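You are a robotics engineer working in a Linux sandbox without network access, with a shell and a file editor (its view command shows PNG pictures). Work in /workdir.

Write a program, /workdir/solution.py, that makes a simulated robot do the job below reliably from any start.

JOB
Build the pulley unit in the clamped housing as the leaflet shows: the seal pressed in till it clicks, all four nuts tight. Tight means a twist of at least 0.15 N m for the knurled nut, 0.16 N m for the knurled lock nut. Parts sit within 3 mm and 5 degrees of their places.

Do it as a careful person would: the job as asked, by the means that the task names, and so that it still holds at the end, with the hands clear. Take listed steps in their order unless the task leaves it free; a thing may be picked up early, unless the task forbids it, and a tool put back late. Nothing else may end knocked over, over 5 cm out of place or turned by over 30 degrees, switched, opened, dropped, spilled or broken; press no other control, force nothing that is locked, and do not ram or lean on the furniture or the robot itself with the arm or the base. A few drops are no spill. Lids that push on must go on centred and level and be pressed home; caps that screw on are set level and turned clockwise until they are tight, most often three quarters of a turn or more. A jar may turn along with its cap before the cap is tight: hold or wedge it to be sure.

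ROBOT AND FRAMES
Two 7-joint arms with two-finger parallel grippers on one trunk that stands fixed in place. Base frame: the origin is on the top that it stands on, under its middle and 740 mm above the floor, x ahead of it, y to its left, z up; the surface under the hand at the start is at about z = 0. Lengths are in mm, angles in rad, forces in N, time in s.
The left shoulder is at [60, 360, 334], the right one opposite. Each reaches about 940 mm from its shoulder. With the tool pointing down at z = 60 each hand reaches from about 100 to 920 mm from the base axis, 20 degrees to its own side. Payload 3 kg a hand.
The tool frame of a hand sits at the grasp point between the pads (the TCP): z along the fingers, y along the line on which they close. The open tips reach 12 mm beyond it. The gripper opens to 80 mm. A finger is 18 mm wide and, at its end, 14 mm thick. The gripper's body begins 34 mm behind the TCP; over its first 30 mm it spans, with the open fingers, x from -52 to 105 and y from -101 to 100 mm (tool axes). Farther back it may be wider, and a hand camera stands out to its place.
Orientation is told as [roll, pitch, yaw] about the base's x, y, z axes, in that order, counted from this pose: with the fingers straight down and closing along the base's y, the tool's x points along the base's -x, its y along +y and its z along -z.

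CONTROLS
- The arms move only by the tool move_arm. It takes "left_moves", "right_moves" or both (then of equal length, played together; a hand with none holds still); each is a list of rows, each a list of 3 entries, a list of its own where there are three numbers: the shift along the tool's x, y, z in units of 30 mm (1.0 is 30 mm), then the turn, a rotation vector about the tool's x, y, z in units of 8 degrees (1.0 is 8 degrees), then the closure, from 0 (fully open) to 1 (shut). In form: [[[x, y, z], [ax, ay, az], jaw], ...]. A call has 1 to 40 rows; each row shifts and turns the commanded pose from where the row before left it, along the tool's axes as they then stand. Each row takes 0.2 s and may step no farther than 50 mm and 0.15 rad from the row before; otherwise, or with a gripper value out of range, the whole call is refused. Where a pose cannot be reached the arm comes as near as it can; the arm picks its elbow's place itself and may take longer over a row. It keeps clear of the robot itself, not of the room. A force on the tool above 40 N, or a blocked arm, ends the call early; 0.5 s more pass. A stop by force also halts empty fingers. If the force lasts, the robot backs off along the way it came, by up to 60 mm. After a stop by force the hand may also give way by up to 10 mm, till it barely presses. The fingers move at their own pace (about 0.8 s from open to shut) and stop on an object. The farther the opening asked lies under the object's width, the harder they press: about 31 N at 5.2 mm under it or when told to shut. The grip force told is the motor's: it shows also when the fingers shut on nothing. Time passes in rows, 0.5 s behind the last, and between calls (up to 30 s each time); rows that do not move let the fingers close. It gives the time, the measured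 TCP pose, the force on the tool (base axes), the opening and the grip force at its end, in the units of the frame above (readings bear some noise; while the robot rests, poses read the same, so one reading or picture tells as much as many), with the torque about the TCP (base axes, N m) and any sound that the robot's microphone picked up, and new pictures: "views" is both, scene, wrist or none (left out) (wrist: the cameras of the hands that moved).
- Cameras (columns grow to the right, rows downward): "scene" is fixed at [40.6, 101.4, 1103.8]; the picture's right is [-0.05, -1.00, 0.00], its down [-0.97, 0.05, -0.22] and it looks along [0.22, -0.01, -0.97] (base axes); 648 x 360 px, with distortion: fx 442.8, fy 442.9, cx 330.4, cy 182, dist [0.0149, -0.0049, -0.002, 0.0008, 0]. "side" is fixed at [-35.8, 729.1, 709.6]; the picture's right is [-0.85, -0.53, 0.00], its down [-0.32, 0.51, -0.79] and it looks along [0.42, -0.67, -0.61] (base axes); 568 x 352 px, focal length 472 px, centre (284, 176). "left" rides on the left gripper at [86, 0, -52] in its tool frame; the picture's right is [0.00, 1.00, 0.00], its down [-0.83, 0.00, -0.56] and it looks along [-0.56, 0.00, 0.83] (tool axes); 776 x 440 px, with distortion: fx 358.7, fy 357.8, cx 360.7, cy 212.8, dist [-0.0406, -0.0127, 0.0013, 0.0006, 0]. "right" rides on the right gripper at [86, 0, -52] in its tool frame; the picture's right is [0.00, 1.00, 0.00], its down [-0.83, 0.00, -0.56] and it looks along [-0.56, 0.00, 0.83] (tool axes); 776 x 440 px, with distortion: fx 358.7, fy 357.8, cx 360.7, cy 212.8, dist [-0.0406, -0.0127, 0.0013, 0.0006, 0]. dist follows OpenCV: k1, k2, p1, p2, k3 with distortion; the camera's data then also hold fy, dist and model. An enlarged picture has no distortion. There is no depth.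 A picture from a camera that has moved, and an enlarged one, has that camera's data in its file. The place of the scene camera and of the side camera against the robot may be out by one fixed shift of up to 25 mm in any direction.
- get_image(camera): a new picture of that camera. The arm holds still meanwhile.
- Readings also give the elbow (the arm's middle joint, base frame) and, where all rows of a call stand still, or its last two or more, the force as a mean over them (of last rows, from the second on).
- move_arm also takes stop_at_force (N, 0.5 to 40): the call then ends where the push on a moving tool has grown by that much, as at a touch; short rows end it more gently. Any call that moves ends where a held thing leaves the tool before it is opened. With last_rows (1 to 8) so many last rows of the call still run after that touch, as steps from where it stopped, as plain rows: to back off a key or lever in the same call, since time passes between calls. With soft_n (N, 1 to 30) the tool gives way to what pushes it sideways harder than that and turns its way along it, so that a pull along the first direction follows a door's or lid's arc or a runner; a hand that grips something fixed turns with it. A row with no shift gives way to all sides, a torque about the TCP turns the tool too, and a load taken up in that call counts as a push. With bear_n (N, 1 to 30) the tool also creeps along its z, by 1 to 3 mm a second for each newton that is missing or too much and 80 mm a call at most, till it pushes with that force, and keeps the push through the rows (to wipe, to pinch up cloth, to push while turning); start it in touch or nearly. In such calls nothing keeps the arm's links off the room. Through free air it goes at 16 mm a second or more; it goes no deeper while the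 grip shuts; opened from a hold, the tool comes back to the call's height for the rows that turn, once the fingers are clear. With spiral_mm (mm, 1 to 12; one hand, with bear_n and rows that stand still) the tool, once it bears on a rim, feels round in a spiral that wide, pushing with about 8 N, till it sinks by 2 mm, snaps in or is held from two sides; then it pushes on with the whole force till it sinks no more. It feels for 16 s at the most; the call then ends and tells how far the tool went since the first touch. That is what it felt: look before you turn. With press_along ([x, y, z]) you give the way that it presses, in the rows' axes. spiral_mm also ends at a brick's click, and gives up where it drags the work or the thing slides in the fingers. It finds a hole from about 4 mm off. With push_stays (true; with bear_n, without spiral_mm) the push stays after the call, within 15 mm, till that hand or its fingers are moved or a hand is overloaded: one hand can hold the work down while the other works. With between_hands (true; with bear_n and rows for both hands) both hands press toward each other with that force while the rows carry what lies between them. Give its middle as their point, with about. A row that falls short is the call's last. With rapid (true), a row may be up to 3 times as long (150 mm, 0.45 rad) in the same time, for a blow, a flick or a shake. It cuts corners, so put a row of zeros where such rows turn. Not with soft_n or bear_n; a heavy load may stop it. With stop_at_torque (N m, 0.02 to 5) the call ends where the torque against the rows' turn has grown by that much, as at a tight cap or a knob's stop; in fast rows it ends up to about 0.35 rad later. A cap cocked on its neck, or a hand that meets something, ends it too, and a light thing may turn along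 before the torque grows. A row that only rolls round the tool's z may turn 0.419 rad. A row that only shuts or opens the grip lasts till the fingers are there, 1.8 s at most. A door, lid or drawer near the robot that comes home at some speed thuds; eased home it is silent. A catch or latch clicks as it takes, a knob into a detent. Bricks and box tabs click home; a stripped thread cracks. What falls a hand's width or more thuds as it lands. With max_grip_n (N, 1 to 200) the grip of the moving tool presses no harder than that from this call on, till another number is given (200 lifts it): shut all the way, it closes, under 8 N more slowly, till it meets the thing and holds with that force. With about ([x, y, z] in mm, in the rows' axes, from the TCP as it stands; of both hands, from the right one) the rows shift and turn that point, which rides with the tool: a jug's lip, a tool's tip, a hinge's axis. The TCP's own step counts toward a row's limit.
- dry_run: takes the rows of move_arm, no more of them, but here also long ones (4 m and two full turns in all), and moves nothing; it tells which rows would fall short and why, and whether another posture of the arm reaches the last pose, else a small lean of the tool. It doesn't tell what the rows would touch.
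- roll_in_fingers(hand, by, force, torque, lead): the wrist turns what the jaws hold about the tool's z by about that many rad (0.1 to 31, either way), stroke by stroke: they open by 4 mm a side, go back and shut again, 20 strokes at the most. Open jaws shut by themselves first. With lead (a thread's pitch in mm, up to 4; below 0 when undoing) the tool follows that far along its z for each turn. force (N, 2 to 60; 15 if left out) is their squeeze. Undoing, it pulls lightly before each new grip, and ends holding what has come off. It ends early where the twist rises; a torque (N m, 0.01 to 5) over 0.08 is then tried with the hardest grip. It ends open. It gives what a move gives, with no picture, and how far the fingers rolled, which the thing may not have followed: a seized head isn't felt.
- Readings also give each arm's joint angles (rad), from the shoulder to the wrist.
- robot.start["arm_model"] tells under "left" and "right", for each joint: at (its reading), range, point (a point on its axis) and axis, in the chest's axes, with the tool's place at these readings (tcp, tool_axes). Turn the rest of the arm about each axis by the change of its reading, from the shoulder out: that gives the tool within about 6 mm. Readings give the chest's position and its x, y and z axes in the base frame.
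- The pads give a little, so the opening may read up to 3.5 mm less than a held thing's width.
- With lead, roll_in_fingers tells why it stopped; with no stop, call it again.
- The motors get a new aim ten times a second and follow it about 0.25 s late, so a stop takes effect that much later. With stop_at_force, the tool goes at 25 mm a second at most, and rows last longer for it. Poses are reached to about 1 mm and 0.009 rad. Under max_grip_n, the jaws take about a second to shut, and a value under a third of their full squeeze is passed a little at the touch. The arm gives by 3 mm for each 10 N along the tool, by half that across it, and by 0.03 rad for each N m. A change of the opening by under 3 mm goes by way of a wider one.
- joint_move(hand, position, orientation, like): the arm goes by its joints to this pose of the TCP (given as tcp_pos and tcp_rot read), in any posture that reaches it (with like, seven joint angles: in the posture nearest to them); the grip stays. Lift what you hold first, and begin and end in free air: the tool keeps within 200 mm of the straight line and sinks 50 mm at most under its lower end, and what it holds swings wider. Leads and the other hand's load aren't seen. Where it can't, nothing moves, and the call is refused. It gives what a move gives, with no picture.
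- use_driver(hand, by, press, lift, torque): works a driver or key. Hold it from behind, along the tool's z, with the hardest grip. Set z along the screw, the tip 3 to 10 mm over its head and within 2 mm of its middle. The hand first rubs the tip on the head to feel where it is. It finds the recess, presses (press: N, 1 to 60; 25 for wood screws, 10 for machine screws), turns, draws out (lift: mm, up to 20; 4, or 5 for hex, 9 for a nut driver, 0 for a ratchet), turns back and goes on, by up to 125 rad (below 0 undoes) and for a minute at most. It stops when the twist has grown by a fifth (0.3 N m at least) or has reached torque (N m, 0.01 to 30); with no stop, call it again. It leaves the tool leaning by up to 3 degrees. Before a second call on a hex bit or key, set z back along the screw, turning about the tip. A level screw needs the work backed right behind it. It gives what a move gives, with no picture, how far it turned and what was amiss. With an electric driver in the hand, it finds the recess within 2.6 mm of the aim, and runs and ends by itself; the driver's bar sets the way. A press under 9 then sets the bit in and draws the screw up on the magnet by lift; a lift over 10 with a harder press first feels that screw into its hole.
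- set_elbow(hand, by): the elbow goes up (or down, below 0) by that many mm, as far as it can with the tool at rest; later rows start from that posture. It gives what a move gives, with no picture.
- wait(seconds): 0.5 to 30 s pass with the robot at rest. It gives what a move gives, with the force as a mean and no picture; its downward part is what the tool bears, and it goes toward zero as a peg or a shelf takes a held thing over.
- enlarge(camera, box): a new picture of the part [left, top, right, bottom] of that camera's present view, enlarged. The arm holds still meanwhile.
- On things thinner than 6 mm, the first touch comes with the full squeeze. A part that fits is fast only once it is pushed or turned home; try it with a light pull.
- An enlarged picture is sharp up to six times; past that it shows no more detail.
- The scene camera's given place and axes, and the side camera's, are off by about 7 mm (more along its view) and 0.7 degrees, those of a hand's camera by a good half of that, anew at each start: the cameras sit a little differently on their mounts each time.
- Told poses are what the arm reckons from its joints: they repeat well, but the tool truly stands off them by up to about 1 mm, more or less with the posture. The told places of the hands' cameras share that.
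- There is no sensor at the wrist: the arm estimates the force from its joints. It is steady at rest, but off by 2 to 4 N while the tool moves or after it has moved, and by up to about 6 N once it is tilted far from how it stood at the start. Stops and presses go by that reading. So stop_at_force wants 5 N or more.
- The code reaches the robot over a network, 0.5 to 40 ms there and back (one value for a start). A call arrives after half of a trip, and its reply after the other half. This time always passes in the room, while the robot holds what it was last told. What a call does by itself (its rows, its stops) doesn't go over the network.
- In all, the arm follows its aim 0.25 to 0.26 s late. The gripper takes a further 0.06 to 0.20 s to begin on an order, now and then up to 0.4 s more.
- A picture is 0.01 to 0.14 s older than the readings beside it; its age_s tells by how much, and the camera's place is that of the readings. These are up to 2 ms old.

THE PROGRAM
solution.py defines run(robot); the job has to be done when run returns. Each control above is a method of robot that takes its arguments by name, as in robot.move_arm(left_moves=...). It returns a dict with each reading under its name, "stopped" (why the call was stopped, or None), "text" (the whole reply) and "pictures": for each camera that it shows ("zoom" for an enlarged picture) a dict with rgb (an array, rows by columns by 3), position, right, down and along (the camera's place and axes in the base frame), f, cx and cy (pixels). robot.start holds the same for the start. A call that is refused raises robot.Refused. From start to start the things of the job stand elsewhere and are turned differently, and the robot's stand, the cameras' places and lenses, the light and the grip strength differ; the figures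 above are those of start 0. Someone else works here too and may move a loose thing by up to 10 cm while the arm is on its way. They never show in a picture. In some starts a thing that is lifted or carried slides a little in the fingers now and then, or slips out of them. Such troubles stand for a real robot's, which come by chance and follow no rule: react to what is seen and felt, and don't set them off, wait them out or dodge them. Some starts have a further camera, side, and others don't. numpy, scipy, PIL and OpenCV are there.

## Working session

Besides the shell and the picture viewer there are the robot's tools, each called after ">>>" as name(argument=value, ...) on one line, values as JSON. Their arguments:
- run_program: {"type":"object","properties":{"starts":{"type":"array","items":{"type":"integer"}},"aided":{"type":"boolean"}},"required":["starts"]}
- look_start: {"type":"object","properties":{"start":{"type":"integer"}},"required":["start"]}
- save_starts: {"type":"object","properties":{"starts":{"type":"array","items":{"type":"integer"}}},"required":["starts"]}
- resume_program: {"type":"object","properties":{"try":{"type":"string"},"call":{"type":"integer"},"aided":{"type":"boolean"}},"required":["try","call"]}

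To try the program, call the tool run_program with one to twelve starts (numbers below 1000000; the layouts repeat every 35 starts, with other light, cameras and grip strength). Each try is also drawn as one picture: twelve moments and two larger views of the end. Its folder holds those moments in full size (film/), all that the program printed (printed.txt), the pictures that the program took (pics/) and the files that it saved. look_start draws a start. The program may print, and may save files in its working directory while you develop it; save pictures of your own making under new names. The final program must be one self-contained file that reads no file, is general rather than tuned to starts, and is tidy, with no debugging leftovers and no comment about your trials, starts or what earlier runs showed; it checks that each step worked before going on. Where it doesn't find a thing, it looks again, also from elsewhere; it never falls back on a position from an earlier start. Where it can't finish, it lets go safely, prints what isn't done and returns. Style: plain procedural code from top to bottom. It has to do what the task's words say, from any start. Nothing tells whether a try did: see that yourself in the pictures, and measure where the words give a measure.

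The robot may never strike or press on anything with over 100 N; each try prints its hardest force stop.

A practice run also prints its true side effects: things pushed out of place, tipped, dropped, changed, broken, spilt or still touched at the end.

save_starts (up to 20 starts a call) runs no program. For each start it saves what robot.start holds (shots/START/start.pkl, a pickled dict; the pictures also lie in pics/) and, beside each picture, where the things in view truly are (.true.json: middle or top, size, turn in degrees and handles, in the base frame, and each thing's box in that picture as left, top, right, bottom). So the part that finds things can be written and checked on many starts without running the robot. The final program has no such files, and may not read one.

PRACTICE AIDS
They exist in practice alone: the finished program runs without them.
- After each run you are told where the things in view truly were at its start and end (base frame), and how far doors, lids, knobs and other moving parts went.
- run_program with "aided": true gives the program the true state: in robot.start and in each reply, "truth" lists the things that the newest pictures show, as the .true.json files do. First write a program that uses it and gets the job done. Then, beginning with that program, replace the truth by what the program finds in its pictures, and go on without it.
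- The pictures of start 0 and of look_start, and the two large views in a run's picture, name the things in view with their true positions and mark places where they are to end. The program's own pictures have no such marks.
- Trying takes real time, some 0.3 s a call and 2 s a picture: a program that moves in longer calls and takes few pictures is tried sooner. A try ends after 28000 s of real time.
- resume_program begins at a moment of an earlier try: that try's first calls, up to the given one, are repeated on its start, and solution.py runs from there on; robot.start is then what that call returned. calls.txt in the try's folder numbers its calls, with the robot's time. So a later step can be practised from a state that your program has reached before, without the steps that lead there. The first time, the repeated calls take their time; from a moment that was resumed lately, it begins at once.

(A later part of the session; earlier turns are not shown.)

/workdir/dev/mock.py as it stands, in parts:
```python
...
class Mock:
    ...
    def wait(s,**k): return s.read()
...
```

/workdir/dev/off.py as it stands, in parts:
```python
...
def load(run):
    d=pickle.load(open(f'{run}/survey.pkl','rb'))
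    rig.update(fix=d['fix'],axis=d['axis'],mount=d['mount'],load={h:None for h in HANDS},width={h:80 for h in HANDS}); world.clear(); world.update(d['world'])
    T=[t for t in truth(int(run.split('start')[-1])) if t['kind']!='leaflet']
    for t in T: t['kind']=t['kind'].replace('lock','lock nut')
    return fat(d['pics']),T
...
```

```bash
cd /workdir; head -5 runs/050_start258/calls.txt | cut -c1-300; grep -n -i -E "force|stop|heard|snap|pop|thud|left the|slip" runs/050_start258/calls.txt | cut -c1-260 | head -20; sed -n '365,380p;484,492p' runs/050_start258/calls.txt | cut -c1-220; cat dev/closeups.py; ls runs/050_start258/film
```

```text
1 2.2 s move_arm
2 4.3 s move_arm
3 6.6 s move_arm
4 6.6 s enlarge
5 6.6 s enlarge
365 1046.7 s dry_run
366 1046.7 s dry_run
367 1046.7 s dry_run
368 1046.8 s dry_run
369 1051.5 s move_arm
370 1051.5 s enlarge
371 1055.2 s move_arm
372 1056.3 s move_arm
373 1057.4 s move_arm
374 1058.9 s move_arm
375 1060.2 s move_arm
376 1060.9 s move_arm
377 1061.6 s move_arm
378 1062.3 s move_arm
379 1065.8 s move_arm
380 1073.9 s move_arm
484 1407.2 s move_arm
485 1409.1 s move_arm
486 1409.2 s dry_run
487 1413.0 s move_arm
488 1416.0 s move_arm
489 1417.2 s move_arm
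490 1419.1 s move_arm
491 1422.6 s move_arm
492 1425.3 s move_arm
import sys,re,os,json,cv2,numpy as np
run=sys.argv[1];a=int(sys.argv[2]);b=int(sys.argv[3]) if len(sys.argv)>3 else 9999
L=[l.split() for l in open(run+'/calls.txt')]
s=''.join({'move_arm':'m','enlarge':'e','dry_run':'d','roll_in_fingers':'r'}.get(l[3],'?') for l in L)
s=re.sub('eeee','....',s)
F=sorted((int(f.split('_')[0]),f) for f in os.listdir(run+'/pics') if f.endswith('zoom.png'))
E=[i+1 for i,l in enumerate(L) if l[3]=='enlarge']
print(len(F),len(E),F[:3],E[:3])
ims=[]
for n,(k,f) in zip(E,F):
    if a<=n<=b and s[n-1]=='e':
        im=cv2.resize(cv2.imread(f'{run}/pics/{f}'),(320,181),interpolation=cv2.INTER_AREA)
        j=json.load(open(f'{run}/pics/{f[:-3]}json'))
        cv2.putText(im,f'{n} {np.round(j.get("position",[0])).astype(int).tolist()}',(3,14),0,.45,(0,255,255),1);ims.append(im)
while len(ims)%4: ims.append(0*ims[0])
cv2.imwrite('tmp/close.png',np.vstack([np.hstack(ims[i:i+4]) for i in range(0,len(ims),4)]))
00_0s.png
01_42s.png
02_109s.png
03_165s.png
04_243s.png
05_395s.png
06_551s.png
07_887s.png
08_1040s.png
09_1218s.png
10_1516s.png
11_1721s.png
```

```bash
cd /workdir; python - <<'E'
import cv2,numpy as np
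F=['07_887s','08_1040s','09_1218s','10_1516s']
I=[cv2.imread(f'runs/050_start258/film/{f}.png') for f in F]
print(I[0].shape)
I=[cv2.resize(i,(648,360)) for i in I]
cv2.imwrite('tmp/f258.png',np.vstack([np.hstack(I[:2]),np.hstack(I[2:])]))
E
python dev/closeups.py runs/050_start258 335 654; sed -n '335,376p;420,490p' runs/050_start258/calls.txt | awk '{printf "%s:%s:%s ", $1,$2,substr($4,1,1)}'
```

```text
(400, 640, 3)
204 204 [(5, '005_zoom.png'), (6, '006_zoom.png'), (7, '007_zoom.png')] [4, 5, 6]
335:994.4:m 336:995.7:m 337:998.6:m 338:999.7:m 339:1000.8:m 340:1003.1:m 341:1003.1:e 342:1007.8:m 343:1007.8:e 344:1015.2:m 345:1015.2:d 346:1018.9:m 347:1018.9:e 348:1022.4:m 349:1024.2:m 350:1025.5:m 351:1026.8:m 352:1026.8:d 353:1030.4:m 354:1030.4:e 355:1031.4:m 356:1032.7:m 357:1035.2:m 358:1036.3:m 359:1037.6:m 360:1040.0:m 361:1040.0:e 362:1044.7:m 363:1044.7:e 364:1046.7:d 365:1046.7:d 366:1046.7:d 367:1046.7:d 368:1046.8:d 369:1051.5:m 370:1051.5:e 371:1055.2:m 372:1056.3:m 373:1057.4:m 374:1058.9:m 375:1060.2:m 376:1060.9:m 420:1096.4:m 421:1096.5:d 422:1105.0:m 423:1106.7:m 424:1106.7:e 425:1110.2:m 426:1111.9:m 427:1113.0:m 428:1114.3:m 429:1114.4:d 430:1121.9:m 431:1121.9:e 432:1122.8:m 433:1124.1:m 434:1125.5:m 435:1127.0:m 436:1128.1:m 437:1130.8:m 438:1130.8:e 439:1135.5:m 440:1135.5:e 441:1140.5:m 442:1142.0:m 443:1143.7:m 444:1154.5:m 445:1164.8:m 446:1175.5:m 447:1186.2:m 448:1196.9:m 449:1207.3:m 450:1217.8:m 451:1228.3:m 452:1229.7:m 453:1230.8:m 454:1231.7:m 455:1239.4:r 456:1243.3:m 457:1249.2:r 458:1252.5:m 459:1265.6:r 460:1266.7:m 461:1268.6:m 462:1268.6:e 463:1273.4:m 464:1273.4:e 465:1276.2:m 466:1277.9:m 467:1279.4:m 468:1290.2:m 469:1300.8:m 470:1311.5:m 471:1322.5:m 472:1333.2:m 473:1344.1:m 474:1355.1:m 475:1366.4:m 476:1377.5:m 477:1388.4:m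 478:1389.5:m 479:1396.8:m 480:1396.8:d 481:1400.7:m 482:1404.2:m 483:1405.9:m 484:1407.2:m 485:1409.1:m 486:1409.2:d 487:1413.0:m 488:1416.0:m 489:1417.2:m 490:1419.1:m 
```

View /workdir/tmp/f258.png

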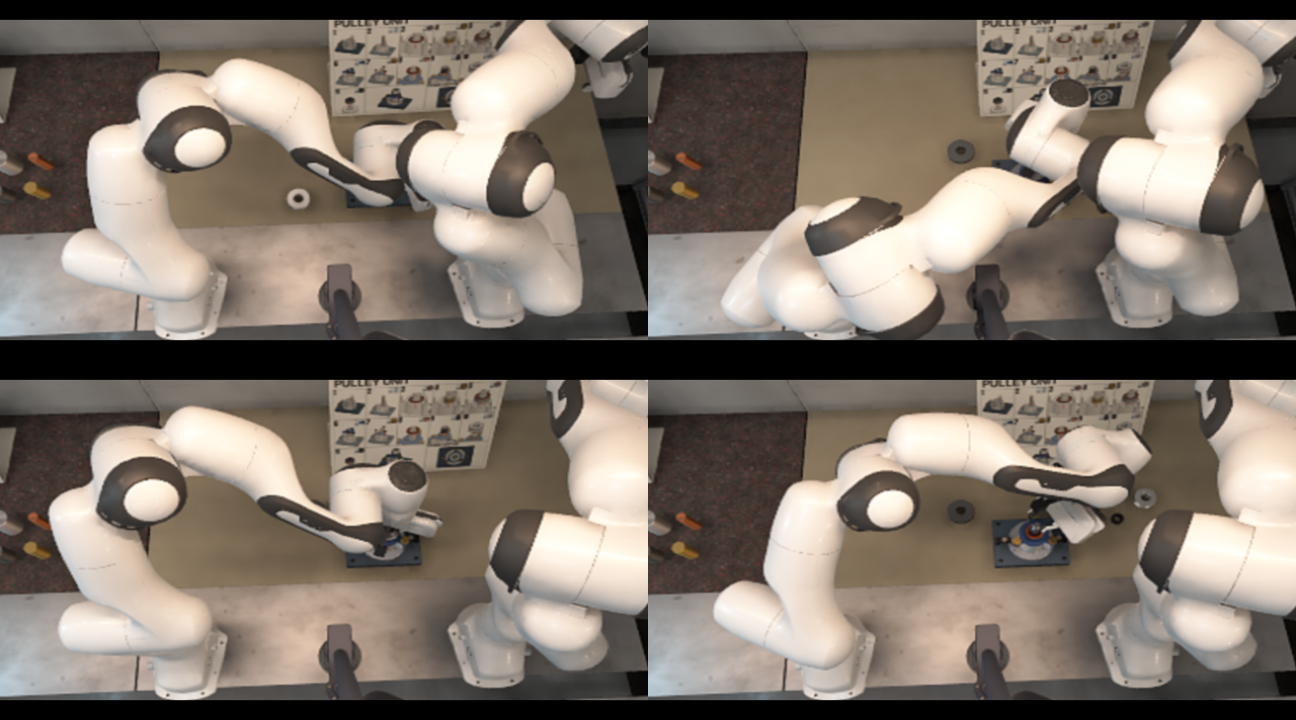

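View /workdir/tmp/close.png

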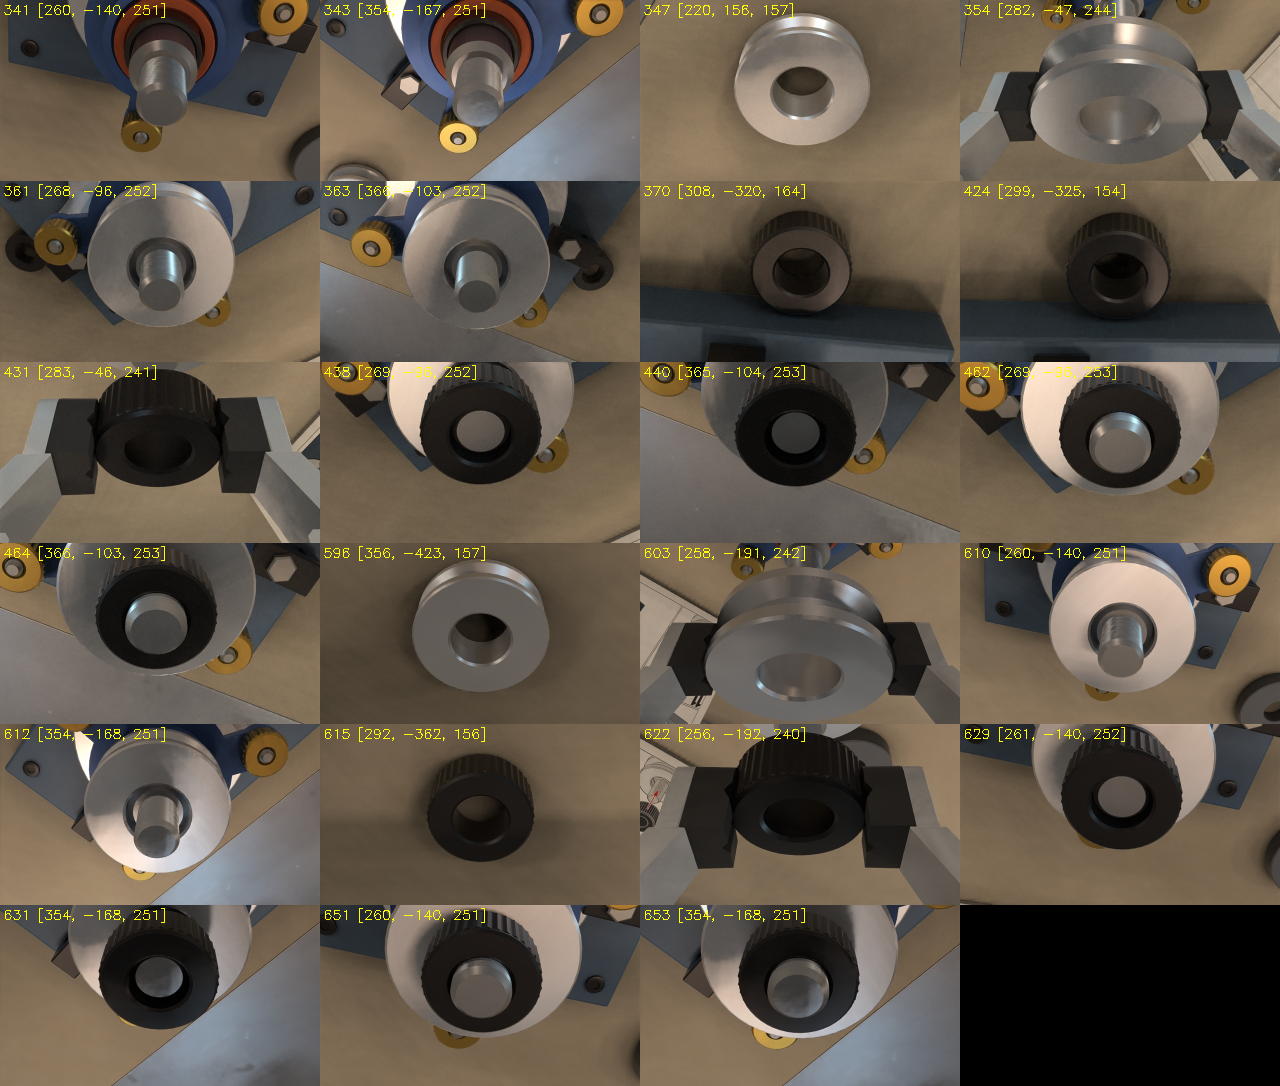

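```bash
cd /workdir; sed -n '/^def grasp(/,/^def empty_spot/p' solution.py; sed -n '/^def overview/,/^def /p' solution.py; sed -n '/^def approach/,/^def /p' solution.py;  sed -n '/^def let_go/,/^def /p' solution.py; sed -n '376,385p' runs/050_start258/calls.txt
```

```text
def grasp(hand, part, grip):
    """Comes down on a part and shuts the fingers; tells whether they hold it, and backs off if they don't."""
    look, above, _ = approach(grip)
    rig['width'][hand] = opening(part, grip)
    if any(move(hand, goal, pace=5, stop_at_force=10)['stopped'] for goal in (above, grip)):
        world['spoilt'] += [(who, grip + [0, 0, 0, np.pi * half, 0]) for who in HANDS for half in range(-2, 3)]
    else:
        set_jaws(hand, 0)
        at, R = pose(hand)
        rig['load'][hand] = {'kind': part['kind'], 'width': girth(part, grip), 'overhang': 0,
                             'at': R.T @ (part['at'] - at) * [1, 0, 1], 'axes': R.T @ turn(part['yaw'])}
        if holds(hand):
            world['parts'] = [known for known in world['parts'] if known is not part]
            return True
        let_go(hand)
    withdraw(hand, above[2], 5)
    move(hand, look, pace=20)
    return False


def pick(hand, part, grip):
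    """Takes a close look at a standing part, grips it and lifts it off the table; tells whether it is held."""
    rig['width'][hand], expected = 80, part['at']
    if not travel(hand, approach(grip)[0]) or not locate(hand, part) or part['lying']:
        return False
    grip[:3] += part['at'] - expected
    if grasp(hand, part, grip):
        move(hand, approach(grip)[1], pace=10)
        return True
    return False


def holding_stance(hand, place, yaw):
    """The stance near a yaw in which the held part stands upright on a place, a cover's holes toward the studs."""
    load = rig['load'][hand]
    s = np.array([0, 0, 0, yaw, np.arctan2(load['axes'][0, 2], -load['axes'][2, 2])])
    if load['kind'] == 'cover':
        ear = tool_axes(s) @ load['axes'][:, 0]
        s[3] -= nearest(np.arctan2(ear[1], ear[0]), 0, 2 * np.pi / 3)
    s[:3] = place - tool_axes(s) @ load['at']
    return s


def empty_spot(hand, pitches):
def overview():
    """Views of the whole table from high above, from somewhat other places each time."""
    views, shift = [], (0, -60, 40)[world['surveys'] % 3]
    world['surveys'] += 1
    for hand in HANDS:
        if move(hand, raised(hand, stance(hand), 340), np.array([530, 380 * SIDE[hand], 400, 0, .5]))['stopped']:
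            withdraw(hand, 340, 10)
        if stance(hand)[2] < 200:
            raise Trouble(f'the {hand} hand cannot be raised')
        rig['width'][hand] = 80
    for hand in HANDS:
        for x, y in ((530, 130), (345, 130), (345, 380), (530, 380)):
            move(hand, np.array([x + abs(shift) / 3, (y + shift) * SIDE[hand], 400, 0, .6]), rest=2)
            views.append(shoot_all(hand))
    return views


def find_fixtures(views):
def approach(grip):
    """The stances on the way to a grip: one to look from, one just above the part, and the grip itself."""
    return [backed(lifted(grip, 22), 68), lifted(grip, 22), grip]


def grip_stances(hand, part):
def let_go(hand):
    load, rig['load'][hand] = rig['load'][hand], None
    if load:
        set_jaws(hand, max(load['width'], rig['read'][hand + '_width']) + 8)


def grasp(hand, part, grip):
376 1060.9 s move_arm
377 1061.6 s move_arm
378 1062.3 s move_arm
379 1065.8 s move_arm
380 1073.9 s move_arm
381 1073.9 s enlarge
382 1073.9 s enlarge
383 1073.9 s enlarge
384 1074.0 s enlarge
385 1075.9 s move_arm
```

```bash
cd /workdir; cmp solution.py dev/final_v9.py && cat > solution.py <<'E'
import numpy as np
def run(robot):
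    print(robot.start['text'])
    r = robot.wait(seconds=.5)
    print(r['text'])
    robot.get_image(camera='scene')
    robot.get_image(camera='left')
    robot.get_image(camera='right')
    try:
        robot.get_image(camera='side')
    except robot.Refused:
        pass
E
```

```text
(no output)
```

>>> resume_program(try="runs/050_start258", call=375)

```text
start 258: the program ran to its end; ended at 1061 s after 5 calls; force stops 0; side effects: none; picture: runs/051_start258/film.png
truly, at the start (base frame, mm): shaft middle [448.0, -62.0, 73.0], turned -78.0 degrees; ball bearing middle [526.0, 128.0, 8.0], turned 138.0 degrees; ball bearing middle [291.0, -5.0, 8.0], turned 148.0 degrees; brass spacer middle [394.0, 341.0, 8.0], turned 78.0 degrees; blue cover middle [476.0, -597.0, 12.0], turned 133.0 degrees; black sleeve middle [376.0, -357.0, 18.0], turned -46.0 degrees; belt pulley middle [275.0, 90.0, 10.0], turned -171.0 degrees; knurled nut middle [184.0, -441.0, 6.0], turned -92.0 degrees; knurled nut middle [190.0, -259.0, 6.0], turned 5.0 degrees; knurled nut middle [105.0, -198.0, 6.0], turned -104.0 degrees; shaft seal middle [481.0, -201.0, 5.0], turned -57.0 degrees; knurled lock nut middle [297.0, -238.0, 7.0], turned -172.0 degrees; leaflet middle [636.0, -214.0, 133.0], turned -88.0 degrees; shaft holder middle [420.0, 49.0, 8.0], turned -90.0 degrees
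truly, at the end (base frame, mm): shaft middle [315.0, -126.0, 85.0], turned 0.0 degrees; blue cover middle [309.0, -137.0, 95.0], turned 150.0 degrees; belt pulley middle [315.0, -126.0, 128.0], turned 173.0 degrees; knurled nut middle [290.0, -169.0, 101.0], turned -68.0 degrees; knurled nut middle [365.0, -126.0, 101.0], turned -159.0 degrees; shaft seal middle [315.0, -126.0, 105.0], turned -30.0 degrees; knurled lock nut middle [297.0, -238.0, 7.0], turned -172.0 degrees; leaflet middle [636.0, -214.0, 133.0], turned -88.0 degrees; shaft holder middle [420.0, 49.0, 8.0], turned -90.0 degrees
t: 1060.2
left_tcp_pos: [296.5, -238.7, 227.1]
left_tcp_rot: [0.004, 0.073, 1.695]
left_ft_force: [-1.7, -1.3, 0.5]
left_ft_torque: [0.11, -0.04, -0.01]
left_width: 44.8
left_grasp_force: 0.1
left_joint angles: [-1.501, -0.405, 2.649, 1.869, 0.278, 0.857, -3.576]
left_elbow: [86.2, 166.0, 596.0]
left hand out of reach, approached as far as the arm can: row 4 (row 4: the arm would meet the other arm; short by 34.0 mm and 0.0 rad)
right_tcp_pos: [469.5, -520.5, 329.4]
right_tcp_rot: [0.0, -0.002, 1.569]
right_ft_force: [-1.0, 1.4, -0.5]
right_ft_torque: [-0.08, 0.01, 0.06]
right_width: 79.6
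right_grasp_force: 0.1
right_joint angles: [1.674, 0.604, -2.157, 2.391, 0.539, 1.176, -2.374]
right_elbow: [114.0, -211.9, 619.9]
left joints allow a turn about the tool's z of: [0.0, 0.0]
chest position: [0.1, -0.1, 334.1]
chest axes: [[1.0, 0.0, 0.0], [0.0, 1.0, 0.0], [0.0, 0.0, 1.0]]
t: 1061.2
left_tcp_pos: [296.7, -238.7, 226.8]
left_tcp_rot: [0.004, 0.073, 1.695]
left_ft_force: [-1.3, -0.9, -0.5]
left_mean force: [-1.55, -0.76, 0.06]
left_ft_torque: [0.05, 0.03, 0.02]
left_width: 44.8
left_grasp_force: 0.0
left_joint angles: [-1.501, -0.407, 2.649, 1.869, 0.278, 0.859, -3.576]
left_elbow: [86.2, 166.0, 596.0]
right_tcp_pos: [469.5, -520.6, 329.4]
right_tcp_rot: [0.0, -0.002, 1.569]
right_ft_force: [-1.2, 1.5, -0.4]
right_mean force: [-0.97, 1.56, -0.39]
right_ft_torque: [-0.11, -0.03, 0.06]
right_width: 79.6
right_grasp_force: 0.0
right_joint angles: [1.674, 0.606, -2.157, 2.391, 0.539, 1.175, -2.374]
right_elbow: [114.0, -211.9, 619.9]
chest position: [0.1, -0.1, 334.1]
chest axes: [[1.0, 0.0, 0.0], [0.0, 1.0, 0.0], [0.0, 0.0, 1.0]]
```

```bash
cd /workdir; cp dev/final_v9.py solution.py; ls runs | tail -2; ls runs/051*/pics
```

```text
050_start265
051_start258
429_scene.json
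429_scene.png
430_left.json
430_left.png
431_right.json
431_right.png
432_side.json
432_side.png
```

```bash
cd /workdir; cmp solution.py runs/050_start265/solution.py && echo same-as-tested; grep -n -E "log\(|open\(|pickle|truth|imwrite|runs/|TODO" solution.py; python - <<'E'
import cv2,numpy as np,os,re,json
ends=[];ev=[]
for s in range(254,266):
    run=f'runs/050_start{s}'
    F=sorted((int(f.split('_')[0]),f) for f in os.listdir(run+'/pics') if f.endswith('zoom.png'))
    def im(f,t,w=320,h=181):
        i=cv2.resize(cv2.imread(f'{run}/pics/{f}'),(w,h),interpolation=cv2.INTER_AREA)
        j=json.load(open(f'{run}/pics/{f[:-3]}json'))
        cv2.putText(i,f'{t} {np.round(j["position"]).astype(int).tolist()}',(3,12),0,.38,(0,255,255),1);return i
    ends.append(im(F[-1][1],s))
    L=[l.split() for l in open(run+'/calls.txt')]
    p=''.join({'move_arm':'m','enlarge':'e','dry_run':'d','roll_in_fingers':'r'}.get(l[3],'?') for l in L)
    E=[i for i,c in enumerate(p) if c=='e']; pic=dict(zip(E,[f for _,f in F]))
    for m in list(re.finditer('(meeee){8}',p))[1:]:
        a=max(i for i in E if i<m.start()); b=min(i for i in E if i>=m.end())
        ev+=[im(pic[a],f'{s} before {a+1}',213,121),im(pic[b],f'after {b+1}',213,121)]
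while len(ev)%6: ev.append(0*ev[0])
cv2.imwrite('tmp/ends.png',np.vstack([np.hstack(ends[i:i+4]) for i in range(0,12,4)]))
cv2.imwrite('tmp/ev.png',np.vstack([np.hstack(ev[i:i+6]) for i in range(0,len(ev),6)]))
E
```

```text
same-as-tested
421:            off = (np.log([r / g, b / g, g / 100]) - LOOKS[kind][1:]) / [.25, .3, 1]
```

View /workdir/tmp/ends.png

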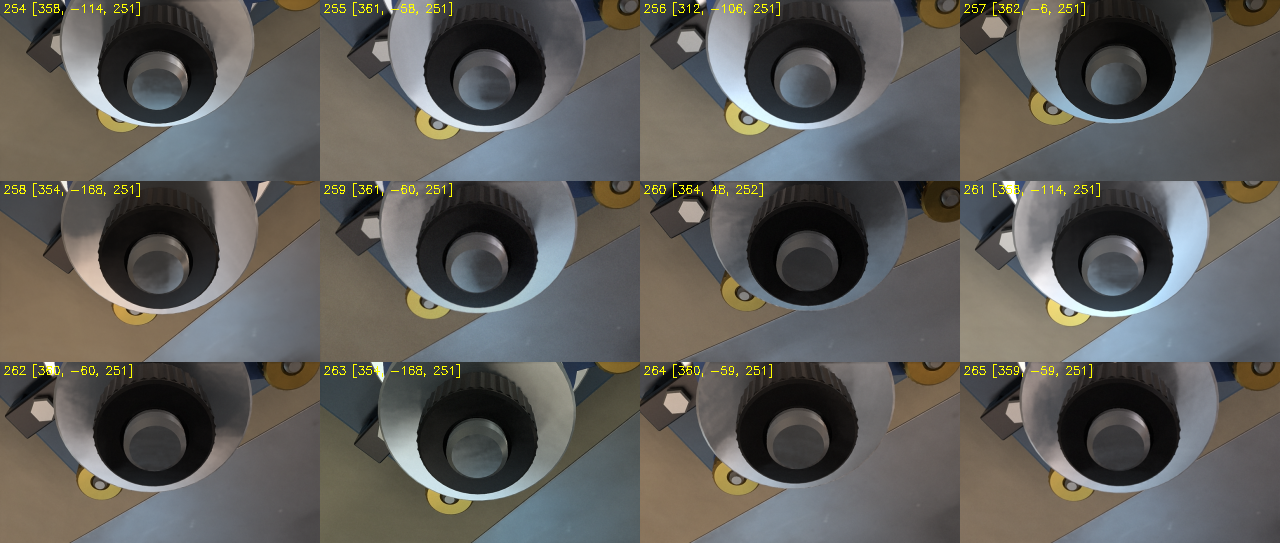

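View /workdir/tmp/ev.png

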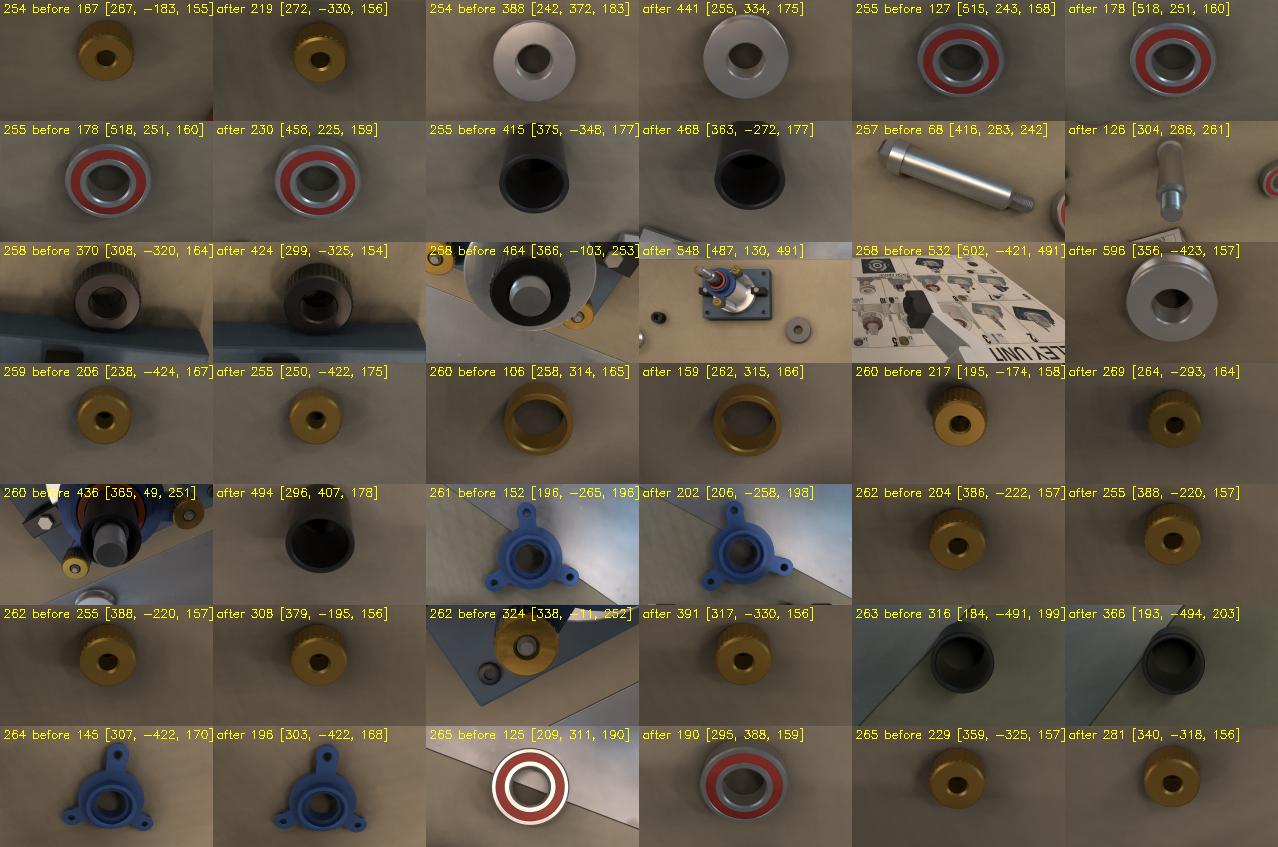

